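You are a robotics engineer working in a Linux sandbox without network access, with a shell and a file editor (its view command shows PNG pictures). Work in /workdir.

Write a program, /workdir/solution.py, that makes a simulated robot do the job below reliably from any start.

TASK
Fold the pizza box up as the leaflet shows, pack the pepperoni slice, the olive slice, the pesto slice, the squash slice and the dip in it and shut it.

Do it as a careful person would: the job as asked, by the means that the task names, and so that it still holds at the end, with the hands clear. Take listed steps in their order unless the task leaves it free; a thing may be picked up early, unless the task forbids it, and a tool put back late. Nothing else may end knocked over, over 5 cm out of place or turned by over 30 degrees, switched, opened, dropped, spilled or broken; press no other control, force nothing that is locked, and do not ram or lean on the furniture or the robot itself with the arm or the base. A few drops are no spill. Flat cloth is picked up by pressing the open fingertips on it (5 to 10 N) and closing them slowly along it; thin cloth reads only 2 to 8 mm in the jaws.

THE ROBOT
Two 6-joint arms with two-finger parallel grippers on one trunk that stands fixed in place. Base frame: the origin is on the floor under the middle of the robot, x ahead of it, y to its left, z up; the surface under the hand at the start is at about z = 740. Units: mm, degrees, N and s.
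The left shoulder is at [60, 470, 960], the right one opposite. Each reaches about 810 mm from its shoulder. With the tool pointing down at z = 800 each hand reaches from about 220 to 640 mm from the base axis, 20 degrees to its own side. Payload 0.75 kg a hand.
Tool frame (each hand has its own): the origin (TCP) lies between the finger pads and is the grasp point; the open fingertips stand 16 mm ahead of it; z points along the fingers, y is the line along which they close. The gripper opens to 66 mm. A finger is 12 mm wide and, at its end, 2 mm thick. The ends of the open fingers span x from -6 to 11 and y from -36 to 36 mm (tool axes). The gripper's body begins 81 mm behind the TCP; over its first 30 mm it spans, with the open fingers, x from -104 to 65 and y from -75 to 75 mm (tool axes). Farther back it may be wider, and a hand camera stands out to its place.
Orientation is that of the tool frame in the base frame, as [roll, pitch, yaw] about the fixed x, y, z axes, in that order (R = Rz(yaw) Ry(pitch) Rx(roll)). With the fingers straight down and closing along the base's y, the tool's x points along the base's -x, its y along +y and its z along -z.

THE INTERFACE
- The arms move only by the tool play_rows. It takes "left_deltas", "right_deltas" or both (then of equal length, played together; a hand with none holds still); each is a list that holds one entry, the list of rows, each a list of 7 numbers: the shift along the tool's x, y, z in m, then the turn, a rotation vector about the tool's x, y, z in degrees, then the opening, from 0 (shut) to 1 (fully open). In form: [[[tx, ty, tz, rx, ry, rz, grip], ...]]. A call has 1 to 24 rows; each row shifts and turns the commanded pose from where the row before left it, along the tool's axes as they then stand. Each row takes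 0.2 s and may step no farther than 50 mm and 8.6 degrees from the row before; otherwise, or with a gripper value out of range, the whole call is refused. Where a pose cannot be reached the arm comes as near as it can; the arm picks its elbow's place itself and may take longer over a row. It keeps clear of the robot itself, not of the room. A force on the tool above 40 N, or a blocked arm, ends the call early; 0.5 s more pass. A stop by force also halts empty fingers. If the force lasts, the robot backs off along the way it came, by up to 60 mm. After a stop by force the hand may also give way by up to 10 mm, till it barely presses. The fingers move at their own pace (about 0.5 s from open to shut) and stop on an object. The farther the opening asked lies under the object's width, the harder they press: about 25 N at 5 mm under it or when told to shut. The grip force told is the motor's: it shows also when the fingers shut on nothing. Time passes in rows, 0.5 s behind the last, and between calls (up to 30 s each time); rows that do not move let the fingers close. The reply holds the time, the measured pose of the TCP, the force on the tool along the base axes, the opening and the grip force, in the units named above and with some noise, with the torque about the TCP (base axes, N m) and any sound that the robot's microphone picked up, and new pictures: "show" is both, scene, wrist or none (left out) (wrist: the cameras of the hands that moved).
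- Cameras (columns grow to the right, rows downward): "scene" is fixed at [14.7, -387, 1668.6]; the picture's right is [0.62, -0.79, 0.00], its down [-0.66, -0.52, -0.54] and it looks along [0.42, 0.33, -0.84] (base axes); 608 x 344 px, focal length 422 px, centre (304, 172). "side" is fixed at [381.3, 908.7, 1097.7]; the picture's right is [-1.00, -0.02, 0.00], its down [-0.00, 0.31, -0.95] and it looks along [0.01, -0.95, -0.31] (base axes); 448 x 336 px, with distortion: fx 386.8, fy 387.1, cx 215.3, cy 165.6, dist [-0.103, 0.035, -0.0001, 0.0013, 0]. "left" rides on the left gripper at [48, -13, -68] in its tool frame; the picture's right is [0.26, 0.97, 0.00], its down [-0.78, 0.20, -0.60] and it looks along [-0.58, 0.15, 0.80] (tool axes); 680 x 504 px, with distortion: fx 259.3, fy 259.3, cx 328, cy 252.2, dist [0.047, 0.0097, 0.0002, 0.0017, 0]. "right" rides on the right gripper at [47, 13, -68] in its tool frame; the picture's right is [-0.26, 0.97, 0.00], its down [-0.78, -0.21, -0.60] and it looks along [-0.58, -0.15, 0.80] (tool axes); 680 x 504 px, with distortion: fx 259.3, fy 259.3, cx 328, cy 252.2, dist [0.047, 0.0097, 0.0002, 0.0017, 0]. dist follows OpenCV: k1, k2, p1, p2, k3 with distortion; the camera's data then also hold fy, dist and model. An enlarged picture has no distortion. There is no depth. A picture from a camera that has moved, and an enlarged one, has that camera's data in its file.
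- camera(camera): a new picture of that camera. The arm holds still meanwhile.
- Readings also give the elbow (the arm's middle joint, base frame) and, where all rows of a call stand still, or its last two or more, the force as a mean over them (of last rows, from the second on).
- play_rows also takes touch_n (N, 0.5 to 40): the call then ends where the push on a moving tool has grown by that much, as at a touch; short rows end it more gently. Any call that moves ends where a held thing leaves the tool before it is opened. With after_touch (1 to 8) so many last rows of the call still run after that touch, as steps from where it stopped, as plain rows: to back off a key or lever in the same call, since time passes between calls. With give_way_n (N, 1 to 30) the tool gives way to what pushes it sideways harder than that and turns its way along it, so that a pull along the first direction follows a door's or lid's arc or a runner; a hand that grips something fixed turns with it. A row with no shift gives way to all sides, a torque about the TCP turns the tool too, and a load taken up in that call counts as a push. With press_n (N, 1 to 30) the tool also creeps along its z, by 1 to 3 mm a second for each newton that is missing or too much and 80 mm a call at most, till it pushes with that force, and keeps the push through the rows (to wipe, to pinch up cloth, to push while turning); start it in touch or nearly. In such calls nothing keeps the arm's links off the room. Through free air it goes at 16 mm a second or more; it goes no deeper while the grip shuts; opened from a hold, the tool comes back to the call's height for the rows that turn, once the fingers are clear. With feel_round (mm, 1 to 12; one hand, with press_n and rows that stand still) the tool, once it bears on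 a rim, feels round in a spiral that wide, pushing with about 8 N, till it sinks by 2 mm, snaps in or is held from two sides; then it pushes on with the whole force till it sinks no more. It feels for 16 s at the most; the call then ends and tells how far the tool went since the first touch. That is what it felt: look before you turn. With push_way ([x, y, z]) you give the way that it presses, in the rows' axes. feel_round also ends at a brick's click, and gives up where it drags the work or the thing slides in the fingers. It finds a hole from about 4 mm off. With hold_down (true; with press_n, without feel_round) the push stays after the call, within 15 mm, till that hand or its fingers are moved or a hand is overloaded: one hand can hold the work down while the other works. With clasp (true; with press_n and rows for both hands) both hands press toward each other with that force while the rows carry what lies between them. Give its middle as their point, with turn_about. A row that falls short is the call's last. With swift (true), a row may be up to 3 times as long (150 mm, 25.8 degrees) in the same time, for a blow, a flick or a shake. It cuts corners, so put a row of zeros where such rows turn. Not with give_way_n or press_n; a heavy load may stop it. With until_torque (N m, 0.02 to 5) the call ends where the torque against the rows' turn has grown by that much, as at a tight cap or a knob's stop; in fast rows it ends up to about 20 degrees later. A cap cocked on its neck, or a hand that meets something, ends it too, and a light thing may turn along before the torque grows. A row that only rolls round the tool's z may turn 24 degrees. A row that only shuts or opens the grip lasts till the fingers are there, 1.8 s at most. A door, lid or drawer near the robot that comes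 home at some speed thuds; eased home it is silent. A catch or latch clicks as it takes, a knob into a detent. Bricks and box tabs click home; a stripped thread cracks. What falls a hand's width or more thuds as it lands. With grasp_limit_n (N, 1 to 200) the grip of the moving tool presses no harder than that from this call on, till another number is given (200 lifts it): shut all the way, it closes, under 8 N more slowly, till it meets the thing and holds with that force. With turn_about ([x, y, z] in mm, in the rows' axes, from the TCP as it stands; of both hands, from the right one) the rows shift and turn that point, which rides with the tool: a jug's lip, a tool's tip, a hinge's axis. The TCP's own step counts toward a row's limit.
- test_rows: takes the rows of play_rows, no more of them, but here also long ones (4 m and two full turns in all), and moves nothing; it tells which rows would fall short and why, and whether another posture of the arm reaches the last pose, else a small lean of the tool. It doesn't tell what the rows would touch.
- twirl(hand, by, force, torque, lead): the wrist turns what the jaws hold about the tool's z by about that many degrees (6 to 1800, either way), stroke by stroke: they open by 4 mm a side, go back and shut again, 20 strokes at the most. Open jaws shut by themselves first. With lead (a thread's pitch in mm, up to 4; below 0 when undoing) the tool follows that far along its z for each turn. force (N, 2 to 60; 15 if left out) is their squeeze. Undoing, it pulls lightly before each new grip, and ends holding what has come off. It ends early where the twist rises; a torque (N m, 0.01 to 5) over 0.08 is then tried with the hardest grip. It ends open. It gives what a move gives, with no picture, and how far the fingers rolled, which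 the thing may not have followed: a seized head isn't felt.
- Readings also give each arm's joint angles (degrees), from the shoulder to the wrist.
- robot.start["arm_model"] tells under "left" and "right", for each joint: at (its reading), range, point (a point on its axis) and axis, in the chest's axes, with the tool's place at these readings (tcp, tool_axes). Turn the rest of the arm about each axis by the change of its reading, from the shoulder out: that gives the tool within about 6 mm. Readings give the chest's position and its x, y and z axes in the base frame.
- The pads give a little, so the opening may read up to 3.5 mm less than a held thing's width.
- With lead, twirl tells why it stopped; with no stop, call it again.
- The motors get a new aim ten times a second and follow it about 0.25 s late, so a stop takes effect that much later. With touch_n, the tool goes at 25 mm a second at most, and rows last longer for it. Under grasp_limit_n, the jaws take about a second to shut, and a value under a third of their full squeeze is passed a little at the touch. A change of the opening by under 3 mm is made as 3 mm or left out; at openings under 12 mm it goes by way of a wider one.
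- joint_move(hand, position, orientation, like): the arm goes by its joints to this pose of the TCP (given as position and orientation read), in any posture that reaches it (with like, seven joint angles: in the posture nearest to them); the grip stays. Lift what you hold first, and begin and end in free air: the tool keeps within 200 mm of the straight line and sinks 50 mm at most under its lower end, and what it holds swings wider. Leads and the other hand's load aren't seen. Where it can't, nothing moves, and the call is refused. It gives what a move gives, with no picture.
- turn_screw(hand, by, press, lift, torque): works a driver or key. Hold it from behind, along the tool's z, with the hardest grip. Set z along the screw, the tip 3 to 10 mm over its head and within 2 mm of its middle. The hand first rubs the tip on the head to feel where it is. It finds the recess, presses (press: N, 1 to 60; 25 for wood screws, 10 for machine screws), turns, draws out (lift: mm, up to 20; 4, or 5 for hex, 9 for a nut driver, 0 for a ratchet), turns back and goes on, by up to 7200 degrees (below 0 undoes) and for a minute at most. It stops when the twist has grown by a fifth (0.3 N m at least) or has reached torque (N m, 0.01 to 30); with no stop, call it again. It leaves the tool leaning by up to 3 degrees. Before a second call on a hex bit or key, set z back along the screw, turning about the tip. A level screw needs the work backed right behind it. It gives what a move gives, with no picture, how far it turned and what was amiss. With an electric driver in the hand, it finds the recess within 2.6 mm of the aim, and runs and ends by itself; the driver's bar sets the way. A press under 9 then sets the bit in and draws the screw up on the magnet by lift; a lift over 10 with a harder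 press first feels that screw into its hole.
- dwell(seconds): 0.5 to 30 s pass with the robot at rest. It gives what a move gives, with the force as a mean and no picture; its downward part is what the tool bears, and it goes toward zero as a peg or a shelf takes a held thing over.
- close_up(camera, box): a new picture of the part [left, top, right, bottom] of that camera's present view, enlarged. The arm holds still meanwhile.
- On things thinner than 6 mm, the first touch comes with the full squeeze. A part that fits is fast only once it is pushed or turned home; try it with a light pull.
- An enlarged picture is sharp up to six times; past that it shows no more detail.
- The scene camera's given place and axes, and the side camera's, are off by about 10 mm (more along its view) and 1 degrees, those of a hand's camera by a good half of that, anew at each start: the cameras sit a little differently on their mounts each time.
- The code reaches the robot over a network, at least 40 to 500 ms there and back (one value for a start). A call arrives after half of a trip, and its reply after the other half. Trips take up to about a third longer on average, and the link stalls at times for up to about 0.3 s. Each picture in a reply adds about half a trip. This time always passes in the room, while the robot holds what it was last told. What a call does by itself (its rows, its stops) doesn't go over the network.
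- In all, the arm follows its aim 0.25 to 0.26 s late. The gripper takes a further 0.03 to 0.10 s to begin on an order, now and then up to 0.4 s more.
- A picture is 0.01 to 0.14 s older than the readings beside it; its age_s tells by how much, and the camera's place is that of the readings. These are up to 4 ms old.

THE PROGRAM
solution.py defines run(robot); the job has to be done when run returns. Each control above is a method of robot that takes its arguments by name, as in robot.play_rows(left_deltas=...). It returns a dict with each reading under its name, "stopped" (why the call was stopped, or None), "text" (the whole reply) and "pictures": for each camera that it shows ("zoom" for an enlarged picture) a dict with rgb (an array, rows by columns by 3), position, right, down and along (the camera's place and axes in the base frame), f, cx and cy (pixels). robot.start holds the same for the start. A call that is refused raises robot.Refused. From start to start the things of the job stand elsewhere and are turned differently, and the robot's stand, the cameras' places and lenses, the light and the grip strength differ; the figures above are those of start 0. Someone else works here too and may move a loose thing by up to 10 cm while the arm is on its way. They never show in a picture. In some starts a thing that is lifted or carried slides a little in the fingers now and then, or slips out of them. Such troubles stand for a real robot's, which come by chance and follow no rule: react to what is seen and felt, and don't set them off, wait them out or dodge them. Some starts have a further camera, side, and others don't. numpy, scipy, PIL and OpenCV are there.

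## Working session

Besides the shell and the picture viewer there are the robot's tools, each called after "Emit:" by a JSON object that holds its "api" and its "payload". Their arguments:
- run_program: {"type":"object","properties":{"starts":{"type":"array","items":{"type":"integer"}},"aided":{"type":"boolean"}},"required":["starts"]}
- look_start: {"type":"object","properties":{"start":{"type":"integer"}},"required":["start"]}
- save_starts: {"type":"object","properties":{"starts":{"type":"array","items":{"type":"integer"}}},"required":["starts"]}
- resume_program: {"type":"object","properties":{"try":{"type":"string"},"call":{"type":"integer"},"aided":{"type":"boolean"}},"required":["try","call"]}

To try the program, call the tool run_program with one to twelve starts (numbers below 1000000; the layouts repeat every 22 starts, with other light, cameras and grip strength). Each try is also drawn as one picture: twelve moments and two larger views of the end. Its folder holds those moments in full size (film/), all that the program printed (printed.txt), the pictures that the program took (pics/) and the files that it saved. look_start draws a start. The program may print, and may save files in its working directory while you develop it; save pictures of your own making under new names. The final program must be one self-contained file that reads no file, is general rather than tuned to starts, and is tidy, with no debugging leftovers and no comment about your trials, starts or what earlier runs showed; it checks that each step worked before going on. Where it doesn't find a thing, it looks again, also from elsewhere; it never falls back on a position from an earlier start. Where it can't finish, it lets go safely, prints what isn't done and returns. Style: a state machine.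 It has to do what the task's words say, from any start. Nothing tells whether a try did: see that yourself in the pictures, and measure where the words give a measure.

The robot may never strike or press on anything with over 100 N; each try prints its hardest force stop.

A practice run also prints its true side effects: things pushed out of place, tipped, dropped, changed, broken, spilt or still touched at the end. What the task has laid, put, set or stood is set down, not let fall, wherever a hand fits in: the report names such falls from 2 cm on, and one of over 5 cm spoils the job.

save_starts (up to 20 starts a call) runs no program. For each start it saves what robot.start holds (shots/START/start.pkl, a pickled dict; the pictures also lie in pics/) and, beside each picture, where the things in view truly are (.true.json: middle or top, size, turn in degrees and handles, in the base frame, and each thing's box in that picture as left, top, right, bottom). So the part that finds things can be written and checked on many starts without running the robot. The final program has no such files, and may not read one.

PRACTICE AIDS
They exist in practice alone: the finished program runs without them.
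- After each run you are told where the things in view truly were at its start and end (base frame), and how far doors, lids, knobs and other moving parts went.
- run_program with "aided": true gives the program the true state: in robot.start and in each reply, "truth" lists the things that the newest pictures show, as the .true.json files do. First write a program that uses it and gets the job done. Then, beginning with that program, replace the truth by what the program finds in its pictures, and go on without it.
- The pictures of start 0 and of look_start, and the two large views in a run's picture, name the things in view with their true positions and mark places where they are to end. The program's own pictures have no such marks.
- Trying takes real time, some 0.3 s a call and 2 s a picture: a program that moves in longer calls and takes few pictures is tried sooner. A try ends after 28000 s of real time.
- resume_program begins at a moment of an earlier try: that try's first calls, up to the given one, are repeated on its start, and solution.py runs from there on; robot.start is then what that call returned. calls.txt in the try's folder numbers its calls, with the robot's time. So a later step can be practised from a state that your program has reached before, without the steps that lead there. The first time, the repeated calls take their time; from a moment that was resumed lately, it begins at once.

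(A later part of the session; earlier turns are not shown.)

View /tmp/sc0.png

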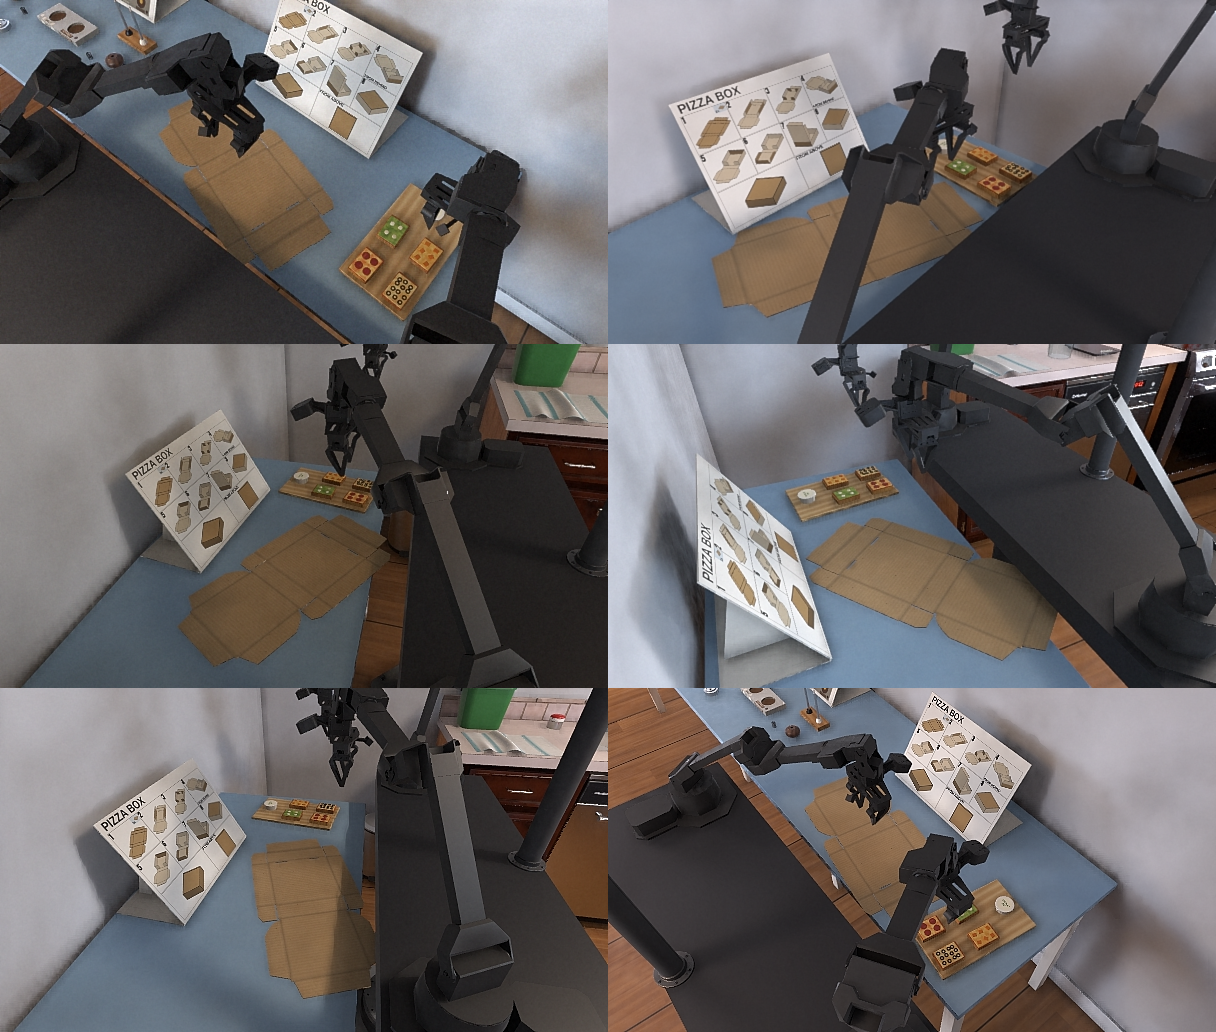

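View /tmp/sc6.png

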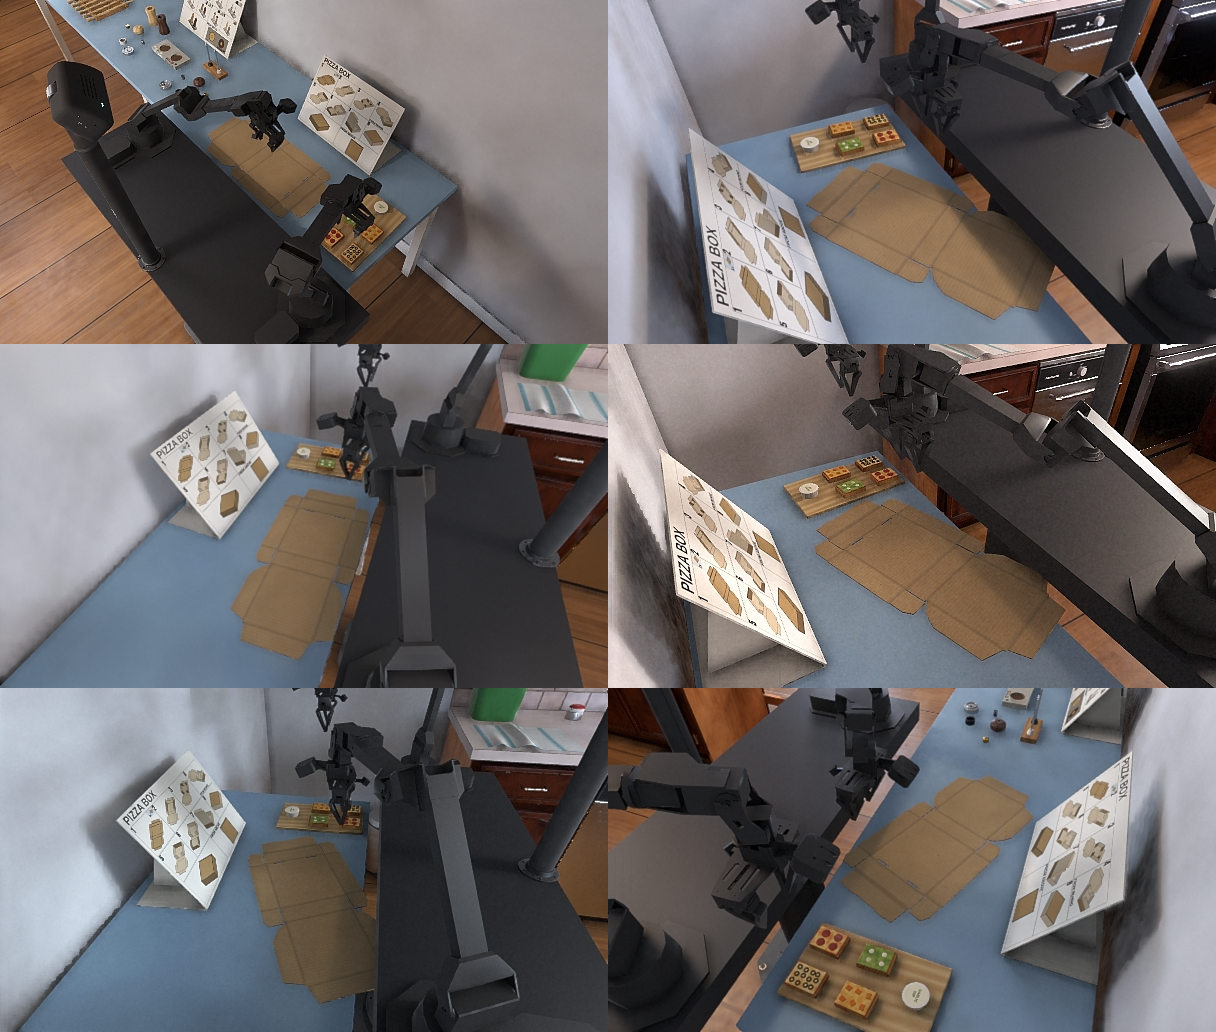

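View /tmp/sc12.png

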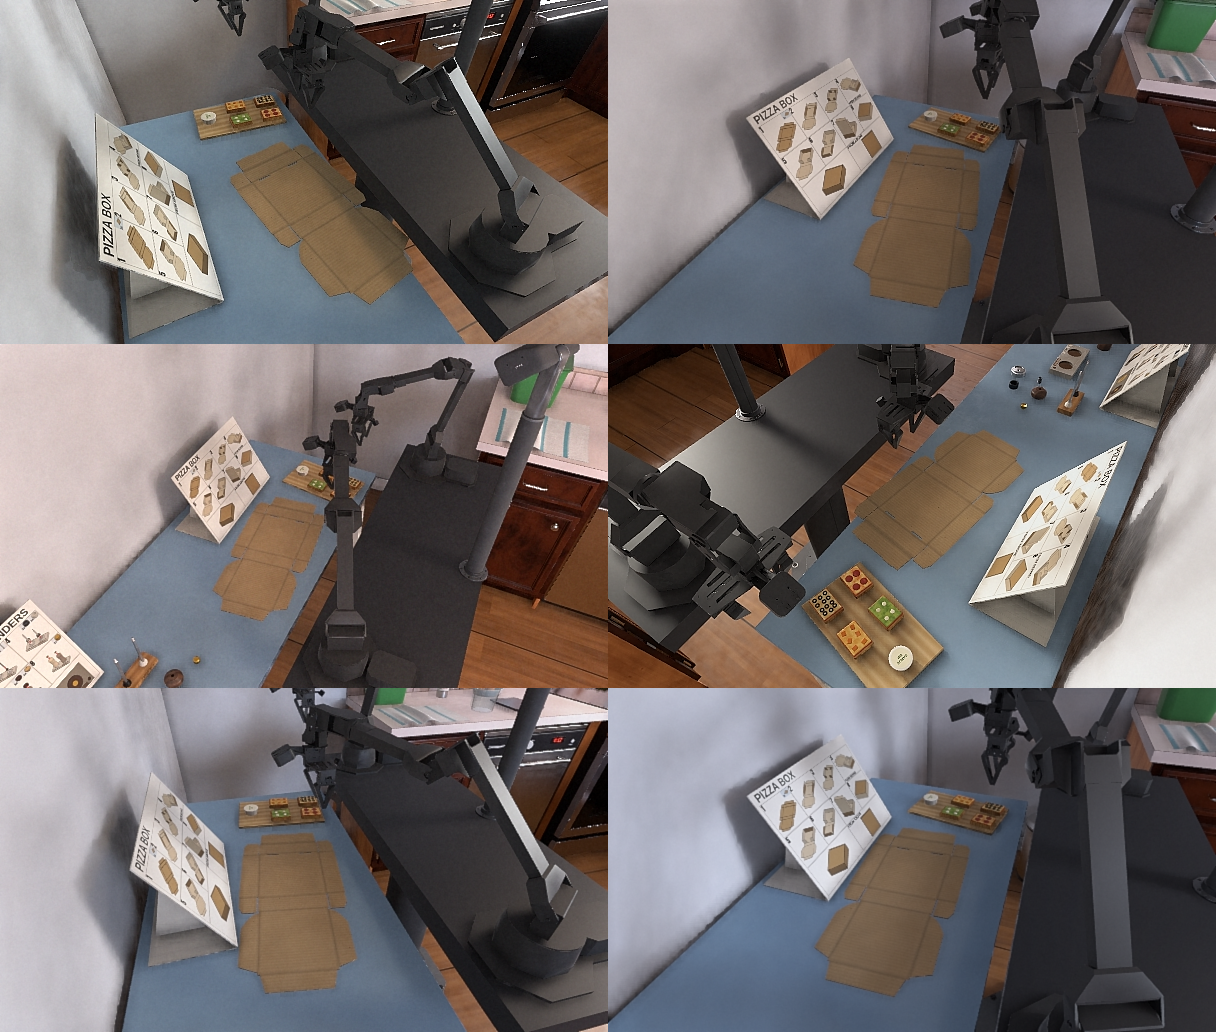

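```bash
cd /workdir; cat > solution.py <<'E'
import numpy as np
def run(robot):
    print(robot.start.keys())
    print([a for a in dir(robot) if not a.startswith('_')])
    r=robot.close_up(camera='left',box=[160,280,450,504])
    print(r['text'])
    for b in ([165,400,305,504],[290,400,440,504],[185,335,320,420],[300,335,440,420],[200,280,430,370]):
        r=robot.close_up(camera='left',box=b)
    r=robot.close_up(camera='scene',box=[260,0,425,160])
    r=robot.close_up(camera='scene',box=[150,90,340,280])
    r=robot.close_up(camera='side',box=[100,160,310,300])
    print({k:(v if k!='rgb' else v.shape) for k,v in r['pictures']['zoom'].items()})
E
```

```text
(no output)
```

Emit:
{"api": "run_program", "payload": {"starts": [0], "aided": true}}

```text
start 0: the program ran to its end; ended at 1 s after 9 calls; force stops 0; side effects: none; picture: runs/003_start0/film.png
truly, at the start (base frame, mm): pizza box middle [361.0, 43.0, 741.0], turned -17.0 degrees; pepperoni slice middle [360.0, -287.0, 759.0], turned -95.0 degrees; pizza box inside top [362.0, 44.0, 742.0], turned -17.0 degrees; olive slice middle [356.0, -377.0, 759.0], turned -94.0 degrees; pesto slice middle [468.0, -291.0, 759.0], turned -90.0 degrees; squash slice middle [464.0, -381.0, 759.0], turned -94.0 degrees; dip middle [568.0, -341.0, 760.0], turned -93.0 degrees; serving board middle [463.0, -336.0, 745.0], turned -93.0 degrees; pizza box left side middle [250.0, 78.0, 741.0], turned to 0.0 degrees (shut 90.0, open 0.0); pizza box front wall middle [325.0, -73.0, 741.0], turned to -0.0 degrees (shut 90.0, open 0.0); pizza box left front ear middle [214.0, -39.0, 741.0], turned to -0.0 degrees (shut 90.0, open 0.0); pizza box wall top middle [317.0, -99.0, 741.0], turned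 to -0.0 degrees (shut 90.0, open 0.0); pizza box inner wall middle [309.0, -126.0, 741.0], turned to 0.0 degrees (shut 90.0, open 0.0); pizza box right side middle [473.0, 8.0, 741.0], turned to 0.0 degrees (shut 90.0, open 0.0); pizza box left back ear middle [286.0, 193.0, 741.0], turned to 0.0 degrees (shut 90.0, open 0.0); pizza box right front ear middle [436.0, -108.0, 741.0], turned to -0.0 degrees (shut 90.0, open 0.0)
truly, at the end (base frame, mm): pizza box middle [361.0, 43.0, 741.0], turned -17.0 degrees; pepperoni slice middle [360.0, -287.0, 759.0], turned -95.0 degrees; pizza box inside top [362.0, 44.0, 742.0], turned -17.0 degrees; olive slice middle [356.0, -377.0, 759.0], turned -94.0 degrees; pesto slice middle [468.0, -291.0, 759.0], turned -90.0 degrees; squash slice middle [464.0, -381.0, 759.0], turned -94.0 degrees; dip middle [568.0, -341.0, 760.0], turned -93.0 degrees; serving board middle [463.0, -336.0, 745.0], turned -93.0 degrees; pizza box left side middle [250.0, 78.0, 741.0], turned to 0.0 degrees (shut 90.0, open 0.0); pizza box front wall middle [325.0, -73.0, 741.0], turned to -0.0 degrees (shut 90.0, open 0.0); pizza box left front ear middle [214.0, -39.0, 741.0], turned to -0.0 degrees (shut 90.0, open 0.0); pizza box wall top middle [317.0, -99.0, 741.0], turned to -0.0 degrees (shut 90.0, open 0.0); pizza box inner wall middle [309.0, -126.0, 741.0], turned to 0.0 degrees (shut 90.0, open 0.0); pizza box right side middle [473.0, 8.0, 741.0], turned to 0.0 degrees (shut 90.0, open 0.0); pizza box right front ear middle [436.0, -108.0, 741.0], turned to -0.0 degrees (shut 90.0, open 0.0); pizza box left back ear middle [286.0, 193.0, 741.0], turned to 0.0 degrees (shut 90.0, open 0.0)
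truly, parts that move: pizza box left side turns from 90 (shut) to 0 (open) degrees: 0 at the start, 0 to 0 on the way, 0 at the end; pizza box front wall turns from 90 (shut) to 0 (open) degrees: -0 at the start, -0 to -0 on the way, -0 at the end; pizza box left front ear turns from 90 (shut) to 0 (open) degrees: -0 at the start, -0 to -0 on the way, -0 at the end; pizza box wall top turns from 90 (shut) to 0 (open) degrees: -0 at the start, -0 to -0 on the way, -0 at the end; pizza box inner wall turns from 90 (shut) to 0 (open) degrees: 0 at the start, 0 to 0 on the way, 0 at the end; pizza box right side turns from 90 (shut) to 0 (open) degrees: 0 at the start, 0 to 0 on the way, 0 at the end; pizza box left back ear turns from 90 (shut) to 0 (open) degrees: 0 at the start, 0 to 0 on the way, 0 at the end; pizza box right front ear turns from 90 (shut) to 0 (open) degrees: -0 at the start, -0 to -0 on the way, -0 at the end
dict_keys(['stopped', 'text', 'time_s', 'left_position', 'left_orientation', 'left_ft_force', 'left_ft_torque', 'left_gripper_width', 'left_grip_force', 'left_joint angles', 'left_elbow', 'right_position', 'right_orientation', 'right_ft_force', 'right_ft_torque', 'right_gripper_width', 'right_grip_force', 'right_joint angles', 'right_elbow', 'chest position', 'chest axes', 'truth', 'pictures', 'arm_model'])
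['Refused', 'start']
2.38 times; it has an f, cx and cy of its own
{'position': array([ 381.3,  908.7, 1097.7]), 'right': array([-0.9999, -0.0152,  0.    ]), 'down': array([-0.0047,  0.3118, -0.9501]), 'along': array([ 0.0144, -0.95  , -0.3118]), 'f': 808.8, 'cx': 246.5, 'cy': 28.6, 'age_s': 0.097, 'rgb': (333, 448, 3)}
```

```bash
cd /workdir; ls -R runs/003_start0; cat runs/003_start0/calls.txt; cat runs/003_start0/printed.txt | head -40
```

```text
runs/003_start0:
calls.txt
film
film.png
pics
printed.txt
solution.py

runs/003_start0/film:
00_0s.png
01_0s.png
02_0s.png
03_0s.png
04_0s.png
05_0s.png
06_1s.png
07_1s.png
08_1s.png
09_1s.png
10_1s.png
11_1s.png

runs/003_start0/pics:
000_left.json
000_left.png
000_right.json
000_right.png
000_scene.json
000_scene.png
000_side.json
000_side.png
001_zoom.json
001_zoom.png
002_zoom.json
002_zoom.png
003_zoom.json
003_zoom.png
004_zoom.json
004_zoom.png
005_zoom.json
005_zoom.png
006_zoom.json
006_zoom.png
007_zoom.json
007_zoom.png
008_zoom.json
008_zoom.png
009_zoom.json
009_zoom.png
1 0.1 s close_up
2 0.2 s close_up
3 0.3 s close_up
4 0.4 s close_up
5 0.5 s close_up
6 0.6 s close_up
7 0.6 s close_up
8 0.7 s close_up
9 0.8 s close_up
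dict_keys(['stopped', 'text', 'time_s', 'left_position', 'left_orientation', 'left_ft_force', 'left_ft_torque', 'left_gripper_width', 'left_grip_force', 'left_joint angles', 'left_elbow', 'right_position', 'right_orientation', 'right_ft_force', 'right_ft_torque', 'right_gripper_width', 'right_grip_force', 'right_joint angles', 'right_elbow', 'chest position', 'chest axes', 'truth', 'pictures', 'arm_model'])
['Refused', 'start']
2.38 times; it has an f, cx and cy of its own
{'position': array([ 381.3,  908.7, 1097.7]), 'right': array([-0.9999, -0.0152,  0.    ]), 'down': array([-0.0047,  0.3118, -0.9501]), 'along': array([ 0.0144, -0.95  , -0.3118]), 'f': 808.8, 'cx': 246.5, 'cy': 28.6, 'age_s': 0.097, 'rgb': (333, 448, 3)}
```

```bash
cd /workdir; python3 -c "
from PIL import Image
p='runs/003_start0/pics/'
ims=[Image.open(p+f'00{i}_zoom.png').rotate(180) for i in (3,2,5,4)]
W=Image.new('RGB',(1400,1040))
for i,im in enumerate(ims): W.paste(im,((i%2)*700,(i//2)*520))
W.save('/tmp/a.png')
"
```

```text
(no output)
```

View /tmp/a.png

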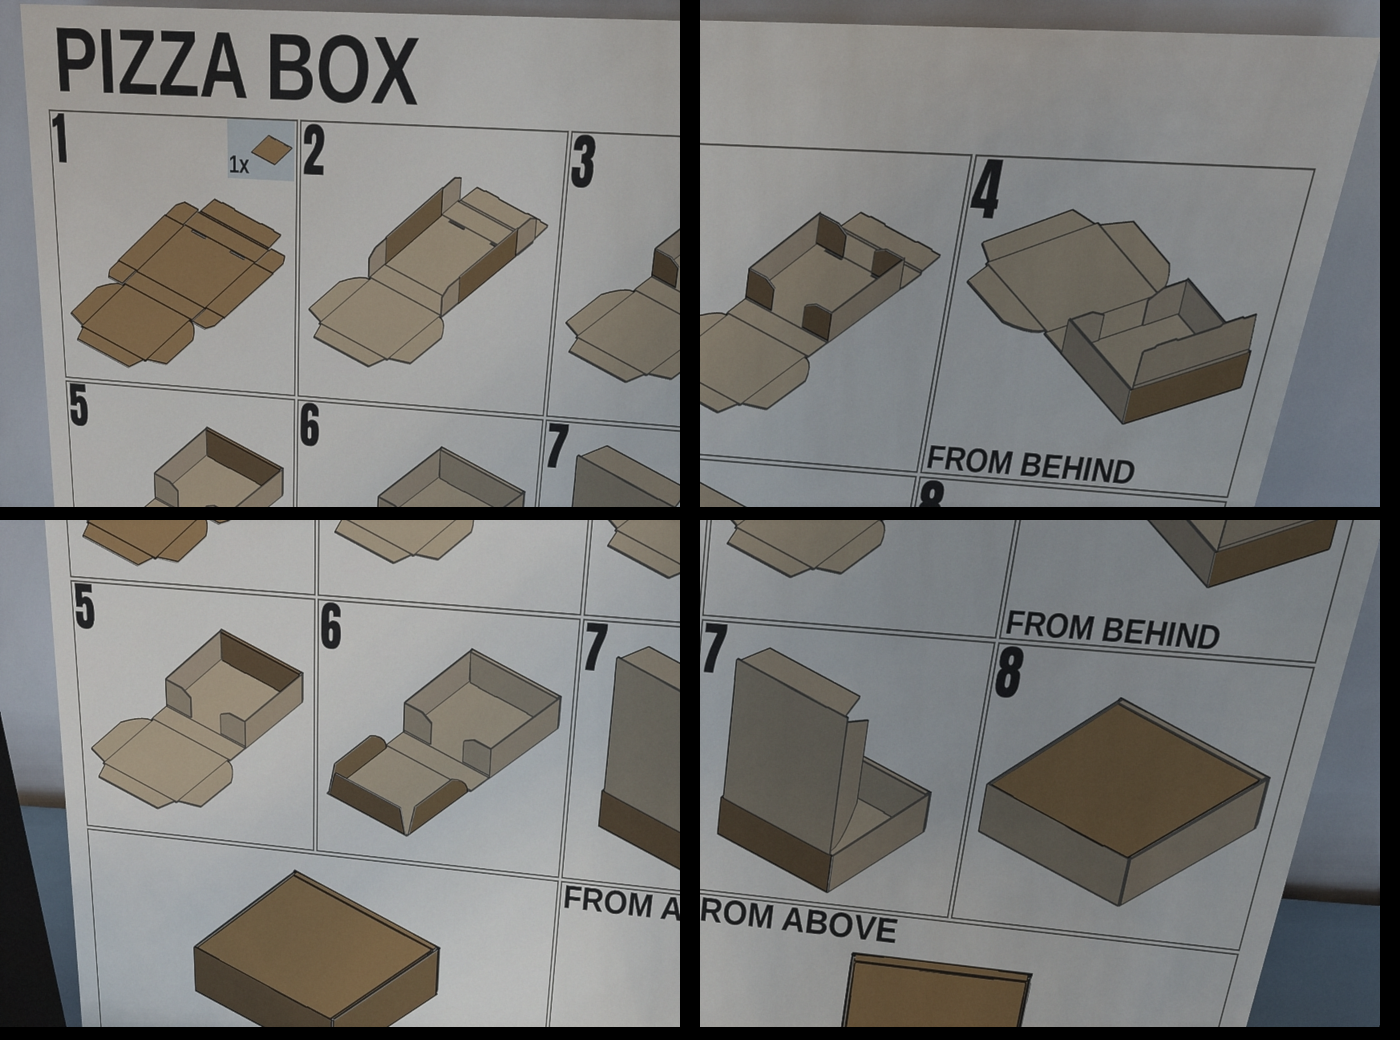

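View /workdir/runs/003_start0/pics/008_zoom.png

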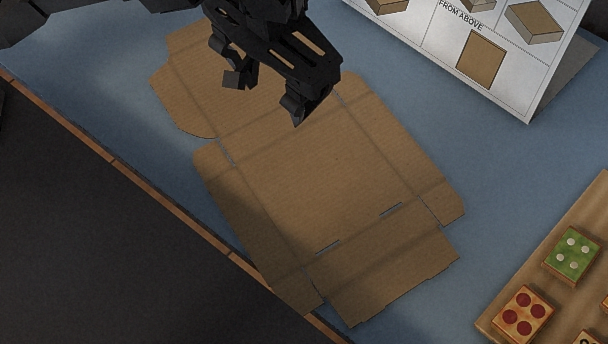

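View /workdir/runs/003_start0/film.png

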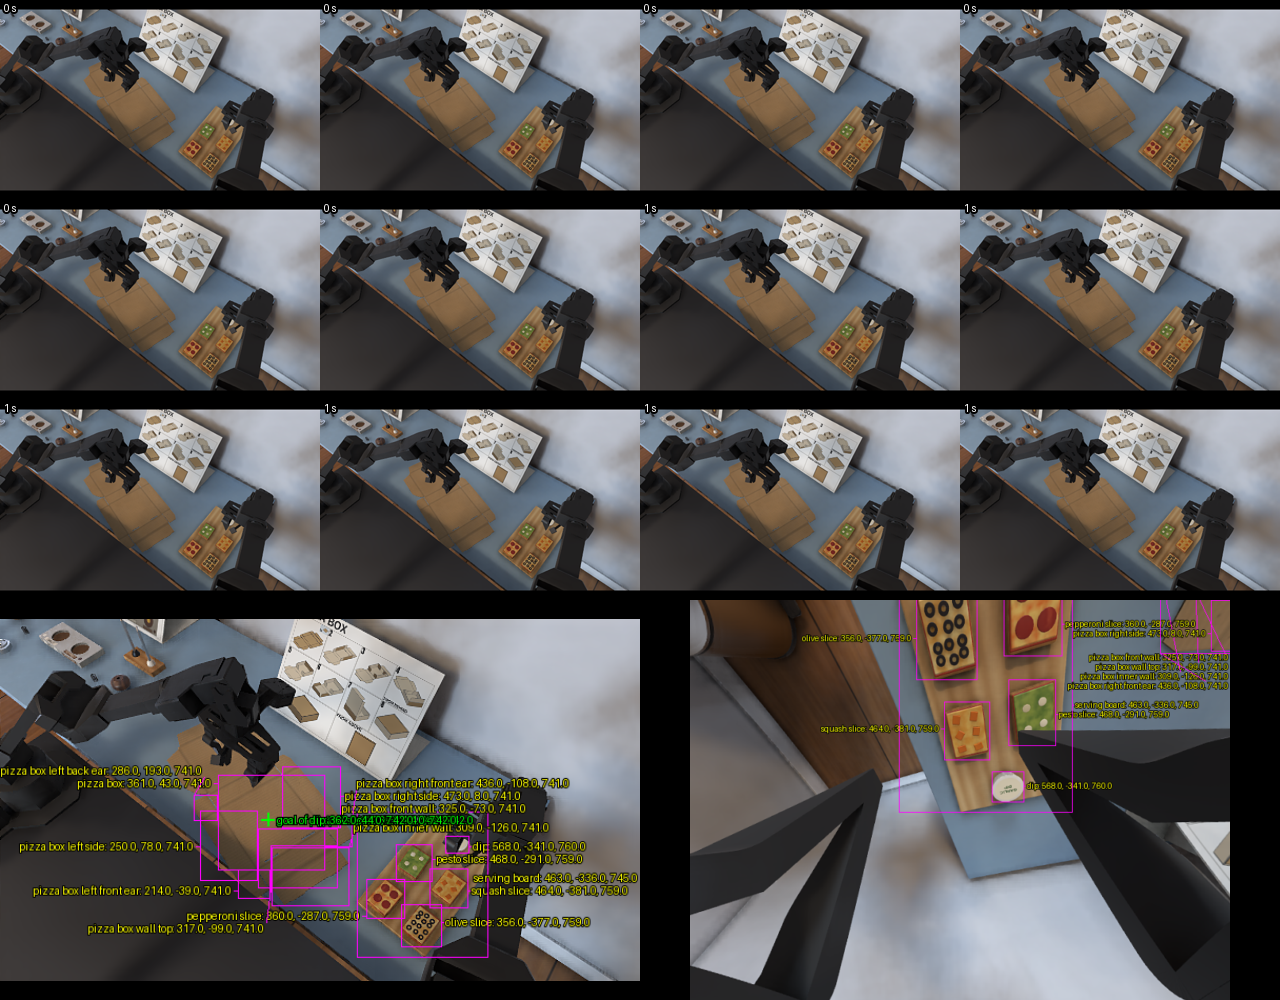

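```bash
cd /workdir; python3 -c "
import json,glob,pickle
names={}
for i in range(22):
    for f in glob.glob(f'shots/{i}/pics/*.true.json'):
        for t in json.load(open(f))['things']: names.setdefault(t['name'],[]).append(i)
for n,v in names.items(): print(n,sorted(set(v)))
for i in range(22):
    s=pickle.load(open(f'shots/{i}/start.pkl','rb'))
    print(i,[(k,v['rgb'].shape[:2],v['position'].round().tolist(),v['f']) for k,v in s['pictures'].items() if k in ('scene','side')], s['pictures']['left']['f'],s['pictures']['left']['rgb'].shape)
"
```

```text
pizza box [0, 1, 2, 3, 4, 5, 6, 7, 8, 9, 10, 11, 12, 13, 14, 15, 16, 17, 18, 19, 20, 21]
pepperoni slice [0, 1, 2, 3, 4, 5, 6, 7, 8, 9, 10, 11, 12, 13, 14, 15, 16, 17, 18, 19, 20, 21]
pizza box inside [0, 1, 2, 3, 4, 5, 6, 7, 8, 9, 10, 11, 12, 13, 14, 15, 16, 17, 18, 19, 20, 21]
olive slice [0, 1, 2, 3, 4, 5, 6, 7, 8, 9, 10, 11, 12, 13, 14, 15, 16, 17, 18, 19, 20, 21]
pesto slice [0, 1, 2, 3, 4, 5, 6, 7, 8, 9, 10, 11, 12, 13, 14, 15, 16, 17, 18, 19, 20, 21]
squash slice [0, 1, 2, 3, 4, 5, 6, 7, 8, 9, 10, 11, 12, 13, 14, 15, 16, 17, 18, 19, 20, 21]
dip [0, 1, 2, 3, 4, 5, 6, 7, 8, 9, 10, 11, 12, 13, 14, 15, 16, 17, 18, 19, 20, 21]
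serving board [0, 3, 4, 5, 6, 7, 9, 11, 12, 13, 14, 15, 17, 19, 20, 21]
pizza box left side [0, 1, 2, 3, 4, 5, 6, 7, 8, 9, 10, 11, 12, 13, 14, 15, 16, 17, 18, 19, 20, 21]
pizza box front wall [0, 1, 2, 3, 4, 5, 6, 7, 8, 9, 10, 11, 12, 13, 14, 15, 16, 17, 18, 19, 20, 21]
pizza box left front ear [0, 1, 2, 3, 4, 5, 6, 7, 8, 9, 10, 11, 12, 13, 14, 15, 16, 17, 18, 19, 20, 21]
pizza box wall top [0, 1, 2, 3, 4, 5, 6, 7, 8, 9, 10, 11, 12, 13, 14, 15, 16, 17, 18, 19, 20, 21]
pizza box inner wall [0, 1, 2, 4, 5, 6, 8, 10, 11, 12, 13, 14, 15, 16, 17, 18, 19, 20, 21]
pizza box right side [0, 1, 2, 3, 4, 5, 6, 7, 8, 9, 10, 11, 15, 16, 18, 21]
pizza box left back ear [0, 1, 2, 3, 4, 5, 6, 7, 8, 9, 10, 11, 12, 13, 14, 15, 16, 17, 18, 19, 20, 21]
pizza box right front ear [0, 1, 2, 8, 11, 12, 16, 18, 19]
pizza box back wall [1, 2, 3, 4, 5, 6, 7, 8, 9, 10, 12, 13, 14, 15, 16, 17, 18, 19, 20, 21]
pizza box right back ear [3, 9]
pizza box left lid wing [7, 10, 13, 14, 17, 20]
0 [('scene', (344, 608), [15.0, -387.0, 1669.0], 421.6), ('side', (336, 448), [381.0, 909.0, 1098.0], 386.8)] 259.3 (504, 680, 3)
1 [('scene', (344, 608), [-196.0, 568.0, 1438.0], 472.6), ('side', (336, 448), [212.0, 898.0, 1086.0], 417.3)] 259.3 (504, 680, 3)
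2 [('scene', (344, 608), [230.0, 787.0, 1440.0], 395.5), ('side', (336, 448), [-7.0, -844.0, 1274.0], 417.3)] 259.3 (504, 680, 3)
3 [('scene', (344, 608), [626.0, 682.0, 1365.0], 398.0), ('side', (336, 448), [27.0, 730.0, 1246.0], 355.1)] 259.3 (504, 680, 3)
4 [('scene', (344, 608), [258.0, 793.0, 1348.0], 337.5), ('side', (336, 448), [-45.0, 1515.0, 1450.0], 417.3)] 259.3 (504, 680, 3)
5 [('scene', (344, 608), [-68.0, -687.0, 1862.0], 472.6), ('side', (336, 448), [122.0, 816.0, 1214.0], 394.6)] 259.3 (504, 680, 3)
6 [('scene', (344, 608), [-307.0, -859.0, 2204.0], 472.6), ('side', (336, 448), [9.0, -804.0, 1248.0], 374.4)] 259.3 (504, 680, 3)
7 [('scene', (344, 608), [658.0, 591.0, 1442.0], 398.0), ('side', (336, 448), [67.0, 743.0, 1192.0], 354.9)] 259.3 (504, 680, 3)
8 [('scene', (344, 608), [148.0, 681.0, 1460.0], 319.1), ('side', (336, 448), [647.0, -799.0, 1158.0], 379.5)] 259.3 (504, 680, 3)
9 [('scene', (344, 608), [702.0, 644.0, 1377.0], 401.8), ('side', (336, 448), [48.0, -799.0, 1113.0], 377.8)] 259.3 (504, 680, 3)
10 [('scene', (344, 608), [248.0, 743.0, 1371.0], 338.9), ('side', (336, 448), [287.0, -820.0, 1195.0], 364.7)] 259.3 (504, 680, 3)
11 [('scene', (344, 608), [629.0, -632.0, 1523.0], 430.5), ('side', (336, 448), [196.0, 925.0, 1060.0], 417.3)] 259.3 (504, 680, 3)
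12 [('scene', (344, 608), [631.0, 665.0, 1458.0], 346.7), ('side', (336, 448), [107.0, 831.0, 1151.0], 376.2)] 259.3 (504, 680, 3)
13 [('scene', (344, 608), [204.0, 713.0, 1373.0], 332.0), ('side', (336, 448), [219.0, -849.0, 1038.0], 417.3)] 259.3 (504, 680, 3)
14 [('scene', (344, 608), [-108.0, 1118.0, 1991.0], 472.6), ('side', (336, 448), [166.0, 825.0, 1144.0], 376.5)] 259.3 (504, 680, 3)
15 [('scene', (344, 608), [733.0, -532.0, 1602.0], 386.3), ('side', (336, 448), [64.0, -841.0, 1147.0], 417.3)] 259.3 (504, 680, 3)
16 [('scene', (344, 608), [568.0, 776.0, 1371.0], 339.7), ('side', (336, 448), [87.0, -819.0, 1123.0], 417.3)] 259.3 (504, 680, 3)
17 [('scene', (344, 608), [195.0, 752.0, 1370.0], 357.0), ('side', (336, 448), [140.0, -860.0, 1046.0], 417.3)] 259.3 (504, 680, 3)
18 [('scene', (344, 608), [164.0, 756.0, 1375.0], 352.0), ('side', (336, 448), [71.0, -844.0, 1118.0], 417.3)] 259.3 (504, 680, 3)
19 [('scene', (344, 608), [-202.0, -513.0, 1418.0], 472.6), ('side', (336, 448), [440.0, -882.0, 1146.0], 417.3)] 259.3 (504, 680, 3)
20 [('scene', (344, 608), [161.0, 731.0, 1350.0], 353.1), ('side', (336, 448), [-3.0, -1081.0, 1356.0], 417.3)] 259.3 (504, 680, 3)
21 [('scene', (344, 608), [-110.0, 710.0, 1798.0], 472.6), ('side', (336, 448), [159.0, 831.0, 1072.0], 398.1)] 259.3 (504, 680, 3)
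```

```bash
mkdir -p /workdir/dev; cd /workdir/dev; cat > lib0.py <<'E'
import numpy as np, cv2, pickle, time
from scipy.spatial.transform import Rotation as Rot
np.set_printoptions(precision=1,suppress=True,linewidth=200)
def rpy(o): return Rot.from_euler('xyz',o,degrees=True).as_matrix()
def rv(v): return Rot.from_rotvec(np.asarray(v,float),degrees=True).as_matrix()
def logR(R): return Rot.from_matrix(R).as_rotvec(degrees=True)
DOWN=np.diag([-1.,1,-1])
def Rz(a): return rv([0,0,a])
class Bot:
    def __init__(s,robot):
        s.robot=robot; s.r=robot.start
        s.cmd={h:s.meas(h) for h in('left','right')}
        s.grip={h:min(1,s.r[h+'_gripper_width']/65.9) for h in s.cmd}
        s.log=[]
    def meas(s,h): return np.array(s.r[h+'_position'],float),rpy(s.r[h+'_orientation'])
    def go(s,left=None,right=None,step=30,turn=8,n=None,hold=0,**kw):
        T={h:t for h,t in(('left',left),('right',right)) if t is not None}
        N=n or 1
        for h,t in T.items():
            p0,R0=s.cmd[h]
            N=max(N,int(np.ceil(np.linalg.norm(t[0]-p0)/step)),int(np.ceil(np.linalg.norm(logR(R0.T@t[1]))/turn)))
        rows={}
        for h,t in T.items():
            p0,R0=s.cmd[h]; w=logR(R0.T@t[1]); g=t[2] if len(t)>2 else s.grip[h]
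            L=[]
            for i in range(N):
                R=R0@rv(w*i/N)
                L.append([*(R.T@(np.array(t[0])-p0)/N/1000),*(w/N),g])
            L+=[[0,0,0,0,0,0,g]]*hold
            rows[h]=[[float(x) for x in l] for l in L]; s.cmd[h]=(np.array(t[0],float),t[1]); s.grip[h]=g
        for k in range(0,N+hold,24):
            s.r=s.robot.play_rows(**{h+'_deltas':[v[k:k+24]] for h,v in rows.items()},**kw)
            if s.r['stopped']: print('STOP',s.r['stopped']); break
        return s.r
    def rep(s,h,tag=''):
        p,R=s.meas(h); c=s.cmd[h]
        print(tag,h,'t',s.r['time_s'],'p',p,'dp',p-c[0],'dR',logR(R@c[1].T),'F',s.r[h+'_ft_force'],'w',s.r[h+'_gripper_width'],'q',s.r[h+'_joint angles'])
def proj(c,P):
    d=np.asarray(P,float)-c['position']
    x=d@c['right']/(d@c['along']); y=d@c['down']/(d@c['along'])
    if c.get('dist') is not None:
        k1,k2,p1,p2,k3=c['dist']; r2=x*x+y*y; m=1+k1*r2+k2*r2*r2+k3*r2**3
        x,y=x*m+2*p1*x*y+p2*(r2+2*x*x), y*m+p1*(r2+2*y*y)+2*p2*x*y
    return np.stack([c['cx']+c['f']*x,c['cy']+c.get('fy',c['f'])*y],-1)
def zoom(b,cam,P,rad):
    c=b.robot.start['pictures'][cam] if cam in b.robot.start['pictures'] else CAMS[cam]
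    u=proj(c,P); H,W=c['rgb'].shape[:2]
    w=max(c['f']*rad/np.linalg.norm(np.array(P)-c['position']),H/12)
    box=[max(0,u[0]-w*W/H),max(0,u[1]-w),min(W,u[0]+w*W/H),min(H,u[1]+w)]
    return b.robot.close_up(camera=cam,box=[int(x) for x in box])
E
cat > e1.py <<'E'
def run(robot):
    b=Bot(robot)
    b.rep('left');b.rep('right')
    for i in range(3):
        b.go(left=b.cmd['left'],right=b.cmd['right'],n=2); b.rep('left','still'); b.rep('right','still')
    print(b.r['text'])
    P=np.array
    b.go(left=(P([380,350,900.]),DOWN),right=(P([380,-300,1000.]),DOWN)); b.rep('left'); b.rep('right')
    zoom(b,'side',[380,350,980],130)
    zoom(b,'side',[380,350,920],60)
    b.go(left=(P([380,350,900.]),DOWN,0),hold=3); b.rep('left')
    zoom(b,'side',[380,350,920],60)
    b.go(left=(P([380,350,900.]),Rz(90)@DOWN,0)); b.rep('left')
    zoom(b,'side',[380,350,980],130)
    zoom(b,'side',[380,350,920],60)
    zoom(b,'side',[380,350,890],20)
    robot.camera(camera='left')
    b.go(left=(P([380,350,900.]),Rz(90)@DOWN,1),hold=3); b.rep('left')
    zoom(b,'side',[380,350,980],130)
    zoom(b,'side',[380,350,920],60)
    robot.camera(camera='left')
    b.go(left=(P([330,50,900.]),DOWN,1),show='wrist'); b.rep('left')
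    b.go(left=(P([330,50,900.]),rv([0,30,0])@DOWN,1),show='wrist'); b.rep('left')
    b.go(left=(P([400,250,900.]),rv([0,30,0])@DOWN,1),show='wrist'); b.rep('left')
    b.go(left=(P([400,450,1000.]),DOWN,1),right=(P([380,-400,1000.]),DOWN)); b.rep('left')
    zoom(b,'scene',[380,120,740],250)
    zoom(b,'scene',[330,-50,740],120)
    zoom(b,'scene',[380,150,740],120)
    zoom(b,'scene',[450,330,740],120)
    print(b.r['text'])
E
cat lib0.py e1.py > ../solution.py
```

```text
(no output)
```

Emit:
{"api": "run_program", "payload": {"starts": [0], "aided": true}}

```text
start 0: the program ran to its end; ended at 23 s after 25 calls; force stops 0; side effects: none; picture: runs/004_start0/film.png
truly, at the start (base frame, mm): pizza box middle [361.0, 43.0, 741.0], turned -17.0 degrees; pepperoni slice middle [360.0, -287.0, 759.0], turned -95.0 degrees; pizza box inside top [362.0, 44.0, 742.0], turned -17.0 degrees; olive slice middle [356.0, -377.0, 759.0], turned -94.0 degrees; pesto slice middle [468.0, -291.0, 759.0], turned -90.0 degrees; squash slice middle [464.0, -381.0, 759.0], turned -94.0 degrees; dip middle [568.0, -341.0, 760.0], turned -93.0 degrees; serving board middle [463.0, -336.0, 745.0], turned -93.0 degrees; pizza box left side middle [250.0, 78.0, 741.0], turned to 0.0 degrees (shut 90.0, open 0.0); pizza box front wall middle [325.0, -73.0, 741.0], turned to -0.0 degrees (shut 90.0, open 0.0); pizza box left front ear middle [214.0, -39.0, 741.0], turned to -0.0 degrees (shut 90.0, open 0.0); pizza box wall top middle [317.0, -99.0, 741.0], turned to -0.0 degrees (shut 90.0, open 0.0); pizza box inner wall middle [309.0, -126.0, 741.0], turned to 0.0 degrees (shut 90.0, open 0.0); pizza box right side middle [473.0, 8.0, 741.0],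 turned to 0.0 degrees (shut 90.0, open 0.0); pizza box left back ear middle [286.0, 193.0, 741.0], turned to 0.0 degrees (shut 90.0, open 0.0); pizza box right front ear middle [436.0, -108.0, 741.0], turned to -0.0 degrees (shut 90.0, open 0.0)
truly, at the end (base frame, mm): pizza box middle [361.0, 43.0, 741.0], turned -17.0 degrees; pepperoni slice middle [360.0, -287.0, 759.0], turned -95.0 degrees; pizza box inside top [362.0, 44.0, 742.0], turned -17.0 degrees; olive slice middle [356.0, -377.0, 759.0], turned -94.0 degrees; pesto slice middle [468.0, -291.0, 759.0], turned -90.0 degrees; squash slice middle [464.0, -381.0, 759.0], turned -94.0 degrees; dip middle [568.0, -341.0, 760.0], turned -93.0 degrees; pizza box lid flap middle [465.0, 377.0, 741.0], turned to 0.0 degrees (shut 90.0, open 0.0); serving board middle [463.0, -336.0, 745.0], turned -93.0 degrees; pizza box left lid wing middle [331.0, 305.0, 741.0], turned to 0.0 degrees (shut 90.0, open 0.0); pizza box lid middle [432.0, 270.0, 741.0], turned to 0.0 degrees (shut 90.0, open 0.0); dark grinder crown middle [430.0, 680.0, 759.0], turned -90.0 degrees; white burr shaft middle [540.0, 675.0, 818.0], turned -90.0 degrees; pizza box right lid wing middle [535.0, 241.0, 741.0], turned to 0.0 degrees (shut 90.0, open 0.0); pizza box left back ear middle [286.0, 193.0, 741.0], turned to 0.0 degrees (shut 90.0, open 0.0); pizza box inner wall middle [309.0, -126.0, 741.0], turned to 0.0 degrees (shut 90.0, open 0.0)
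truly, parts that move: pizza box left side turns from 90 (shut) to 0 (open) degrees: 0 at the start, 0 to 0 on the way, 0 at the end; pizza box front wall turns from 90 (shut) to 0 (open) degrees: -0 at the start, -0 to -0 on the way, -0 at the end; pizza box left front ear turns from 90 (shut) to 0 (open) degrees: -0 at the start, -0 to -0 on the way, -0 at the end; pizza box wall top turns from 90 (shut) to 0 (open) degrees: -0 at the start, -0 to -0 on the way, -0 at the end; pizza box inner wall turns from 90 (shut) to 0 (open) degrees: 0 at the start, 0 to 0 on the way, 0 at the end; pizza box right side turns from 90 (shut) to 0 (open) degrees: 0 at the start, 0 to 0 on the way, 0 at the end; pizza box left back ear turns from 90 (shut) to 0 (open) degrees: 0 at the start, 0 to 0 on the way, 0 at the end; pizza box right front ear turns from 90 (shut) to 0 (open) degrees: -0 at the start, -0 to -0 on the way, -0 at the end
_gripper_width: 65.9
right_grip_force: 0.1
right_joint angles: [11.9, 2.0, 0.0, 101.9, -0.1, 76.9, 11.8]
right_elbow: [128.2, -455.9, 1258.0]
left joints allow a turn about the tool's z of: [230.0, -110.0]
right joints allow a turn about the tool's z of: [160.0, -180.0]
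chest position: [0.1, -0.1, 959.8]
chest axes: [[1.0, 0.0, 0.0], [0.0, 1.0, 0.0], [0.0, 0.0, 1.0]]
 left t 6.4 p [380.6 347.5 900.2] dp [ 0.6 -2.5  0.2] dR [-0.6  0.1  0.1] F [7.1, -3.5, 1.5] w 65.9 q [20.6, 5.0, 0.0, 115.9, 0.7, 59.1, 20.3]
 right t 6.4 p [ 379.1 -301.3  996.6] dp [-0.9 -1.3 -3.4] dR [-0.5  0.5 -0.1] F [-4.1, -2.0, -3.7] w 65.9 q [28.0, 2.0, 0.0, 99.8, -0.2, 78.9, 28.0]
 left t 8.3 p [380.4 347.8 899.7] dp [ 0.4 -2.2 -0.3] dR [-0.9  0.2 -0.2] F [5.9, -3.1, 1.0] w 0.0 q [20.3, 4.9, 0.0, 116.0, 1.1, 58.9, 19.5]
 left t 11.4 p [379.4 349.2 898.7] dp [-0.6 -0.8 -1.3] dR [-0.8  0.4 -0.2] F [-0.8, 0.3, -1.4] w 0.0 q [20.2, 4.9, 0.0, 116.3, 1.1, 58.9, 109.4]
 left t 13.5 p [379.4 349.1 898.8] dp [-0.6 -0.9 -1.2] dR [-0.8  0.4 -0.2] F [-0.4, 0.2, 0.0] w 65.9 q [20.2, 4.9, 0.0, 116.2, 1.1, 58.9, 109.4]
 left t 16.8 p [330.5  52.1 901.9] dp [0.5 2.1 1.9] dR [-0.6 -0.1  0.2] F [-7.6, 10.9, -1.2] w 65.9 q [57.0, 31.5, 0.0, 74.5, 0.3, 73.4, 57.1]
 left t 18.2 p [331.   50.9 902.3] dp [1.  0.9 2.3] dR [-0.3 -0.6  0.2] F [-12.8, 14.4, -0.5] w 65.9 q [48.5, 47.2, 0.0, 51.2, 22.3, 100.9, 49.1]
 left t 20.4 p [401.6 249.3 891.7] dp [ 1.6 -0.7 -8.3] dR [-0.3  1.3  0.1] F [14.8, -7.9, -2.1] w 65.9 q [26.3, 34.3, 0.0, 77.6, 13.6, 96.5, 24.3]
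 left t 22.6 p [402.3 450.5 993.4] dp [ 2.3  0.5 -6.6] dR [-1.   1.1  0.2] F [11.7, -1.1, 2.6] w 65.9 q [2.7, -1.0, 0.0, 104.1, 1.1, 77.9, 2.6]
time_s: 22.6
left_position: [402.3, 450.5, 993.4]
left_orientation: [-179.0, -1.1, -179.8]
left_ft_force: [11.7, -1.1, 2.6]
left_ft_torque: [-0.05, 0.27, 0.05]
left_gripper_width: 65.9
left_grip_force: 0.1
left_joint angles: [2.7, -1.0, 0.0, 104.1, 1.1, 77.9, 2.6]
left_elbow: [114.0, 466.9, 1261.1]
right_position: [380.3, -397.9, 997.2]
right_orientation: [-179.8, -0.6, 180.0]
right_ft_force: [10.8, 1.7, 2.0]
right_ft_torque: [-0.08, 0.24, -0.01]
right_gripper_width: 65.9
right_grip_force: 0.1
right_joint angles: [12.7, -4.1, 0.0, 106.9, -0.1, 77.9, 12.7]
right_elbow: [97.2, -461.9, 1264.0]
left joints allow a turn about the tool's z of: [170.0, -170.0]
right joints allow a turn about the tool's z of: [160.0, -180.0]
chest position: [0.1, -0.1, 959.8]
chest axes: [[1.0, 0.0, 0.0], [0.0, 1.0, 0.0], [0.0, 0.0, 1.0]]
```

```bash
cd /workdir; head -12 runs/004_start0/printed.txt | cut -c1-220; ls runs/004_start0/pics | grep png; cat > dev/mont.py <<'E'
import sys,glob
from PIL import Image, ImageDraw
# usage: mont.py run cols width idx...
run=glob.glob(f'/workdir/runs/{int(sys.argv[1]):03d}_*')[0]; cols=int(sys.argv[2]); w=int(sys.argv[3])
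fs=[]
for a in sys.argv[4:]:
    if '-' in a:
        x,y=a.split('-'); 
        for i in range(int(x),int(y)+1): fs+=sorted(glob.glob(f'{run}/pics/{i:03d}_*.png'))
    elif a.isdigit(): fs+=sorted(glob.glob(f'{run}/pics/{int(a):03d}_*.png'))
    else: fs+=sorted(glob.glob(f'{run}/{a}'))
ims=[Image.open(f).convert('RGB') for f in fs]
ims=[im.resize((w,int(im.height*w/im.width)),Image.LANCZOS) for im in ims]
h=max(im.height for im in ims); rows=(len(ims)+cols-1)//cols
W=Image.new('RGB',(cols*w,rows*h))
for i,(im,f) in enumerate(zip(ims,fs)):
    ImageDraw.Draw(im).text((3,3),f.split('/')[-1][:-4],fill=(255,255,0)); W.paste(im,((i%cols)*w,(i//cols)*h))
W.save('/tmp/m.png'); print(W.size,len(ims))
E
python3 dev/mont.py 4 3 448 1-10
```

```text
 left t 0.0 p [ 287.8    1.2 1060.8] dp [0. 0. 0.] dR [0. 0. 0.] F [1.3, -0.4, 1.0] w 65.9 q [64.0, 45.3, 0.0, 18.7, 0.1, 117.0, 63.7]
 right t 0.0 p [ 410.7 -396.2  986. ] dp [0. 0. 0.] dR [0. 0. 0.] F [0.4, 0.6, 0.9] w 65.9 q [11.9, 2.0, 0.0, 101.9, -0.1, 76.9, 11.8]
still left t 1.0 p [ 288.3    0.  1055.2] dp [ 0.5 -1.2 -5.6] dR [ 0.4  0.2 -0.1] F [7.0, -14.3, 4.6] w 65.9 q [64.0, 45.3, 0.0, 19.9, 0.2, 116.2, 63.7]
still right t 1.0 p [ 410.7 -396.2  986. ] dp [0. 0. 0.] dR [0. 0. 0.] F [0.0, 0.2, 0.6] w 65.9 q [11.9, 2.0, 0.0, 101.9, -0.1, 76.9, 11.8]
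still left t 1.9 p [ 288.3    0.  1055.2] dp [ 0.5 -1.2 -5.6] dR [ 0.4  0.2 -0.1] F [6.6, -15.3, 3.8] w 65.9 q [64.0, 45.2, 0.0, 20.0, 0.2, 116.2, 63.7]
still right t 1.9 p [ 410.7 -396.2  986. ] dp [0. 0. 0.] dR [0. 0. 0.] F [1.2, 0.1, -0.1] w 65.9 q [11.9, 2.0, 0.0, 101.9, -0.1, 76.9, 11.8]
still left t 2.9 p [ 288.3    0.  1055.3] dp [ 0.5 -1.2 -5.5] dR [ 0.4  0.3 -0.1] F [6.2, -13.3, 4.1] w 65.9 q [64.0, 45.2, 0.0, 20.0, 0.2, 116.2, 63.7]
still right t 2.9 p [ 410.7 -396.2  986. ] dp [0. 0. 0.] dR [ 0.1  0.  -0. ] F [0.3, 0.4, 0.3] w 65.9 q [11.9, 2.0, 0.0, 101.9, -0.1, 76.9, 11.8]
time_s: 2.9
left_position: [288.3, 0.0, 1055.3]
left_orientation: [178.8, -0.8, 179.6]
left_ft_force: [6.2, -13.3, 4.1]
000_left.png
000_right.png
000_scene.png
000_side.png
006_zoom.png
007_zoom.png
009_zoom.png
012_zoom.png
013_zoom.png
014_zoom.png
015_left.png
017_zoom.png
018_zoom.png
019_left.png
020_left.png
022_left.png
023_left.png
026_zoom.png
027_zoom.png
028_zoom.png
029_zoom.png
(1344, 333) 3
```

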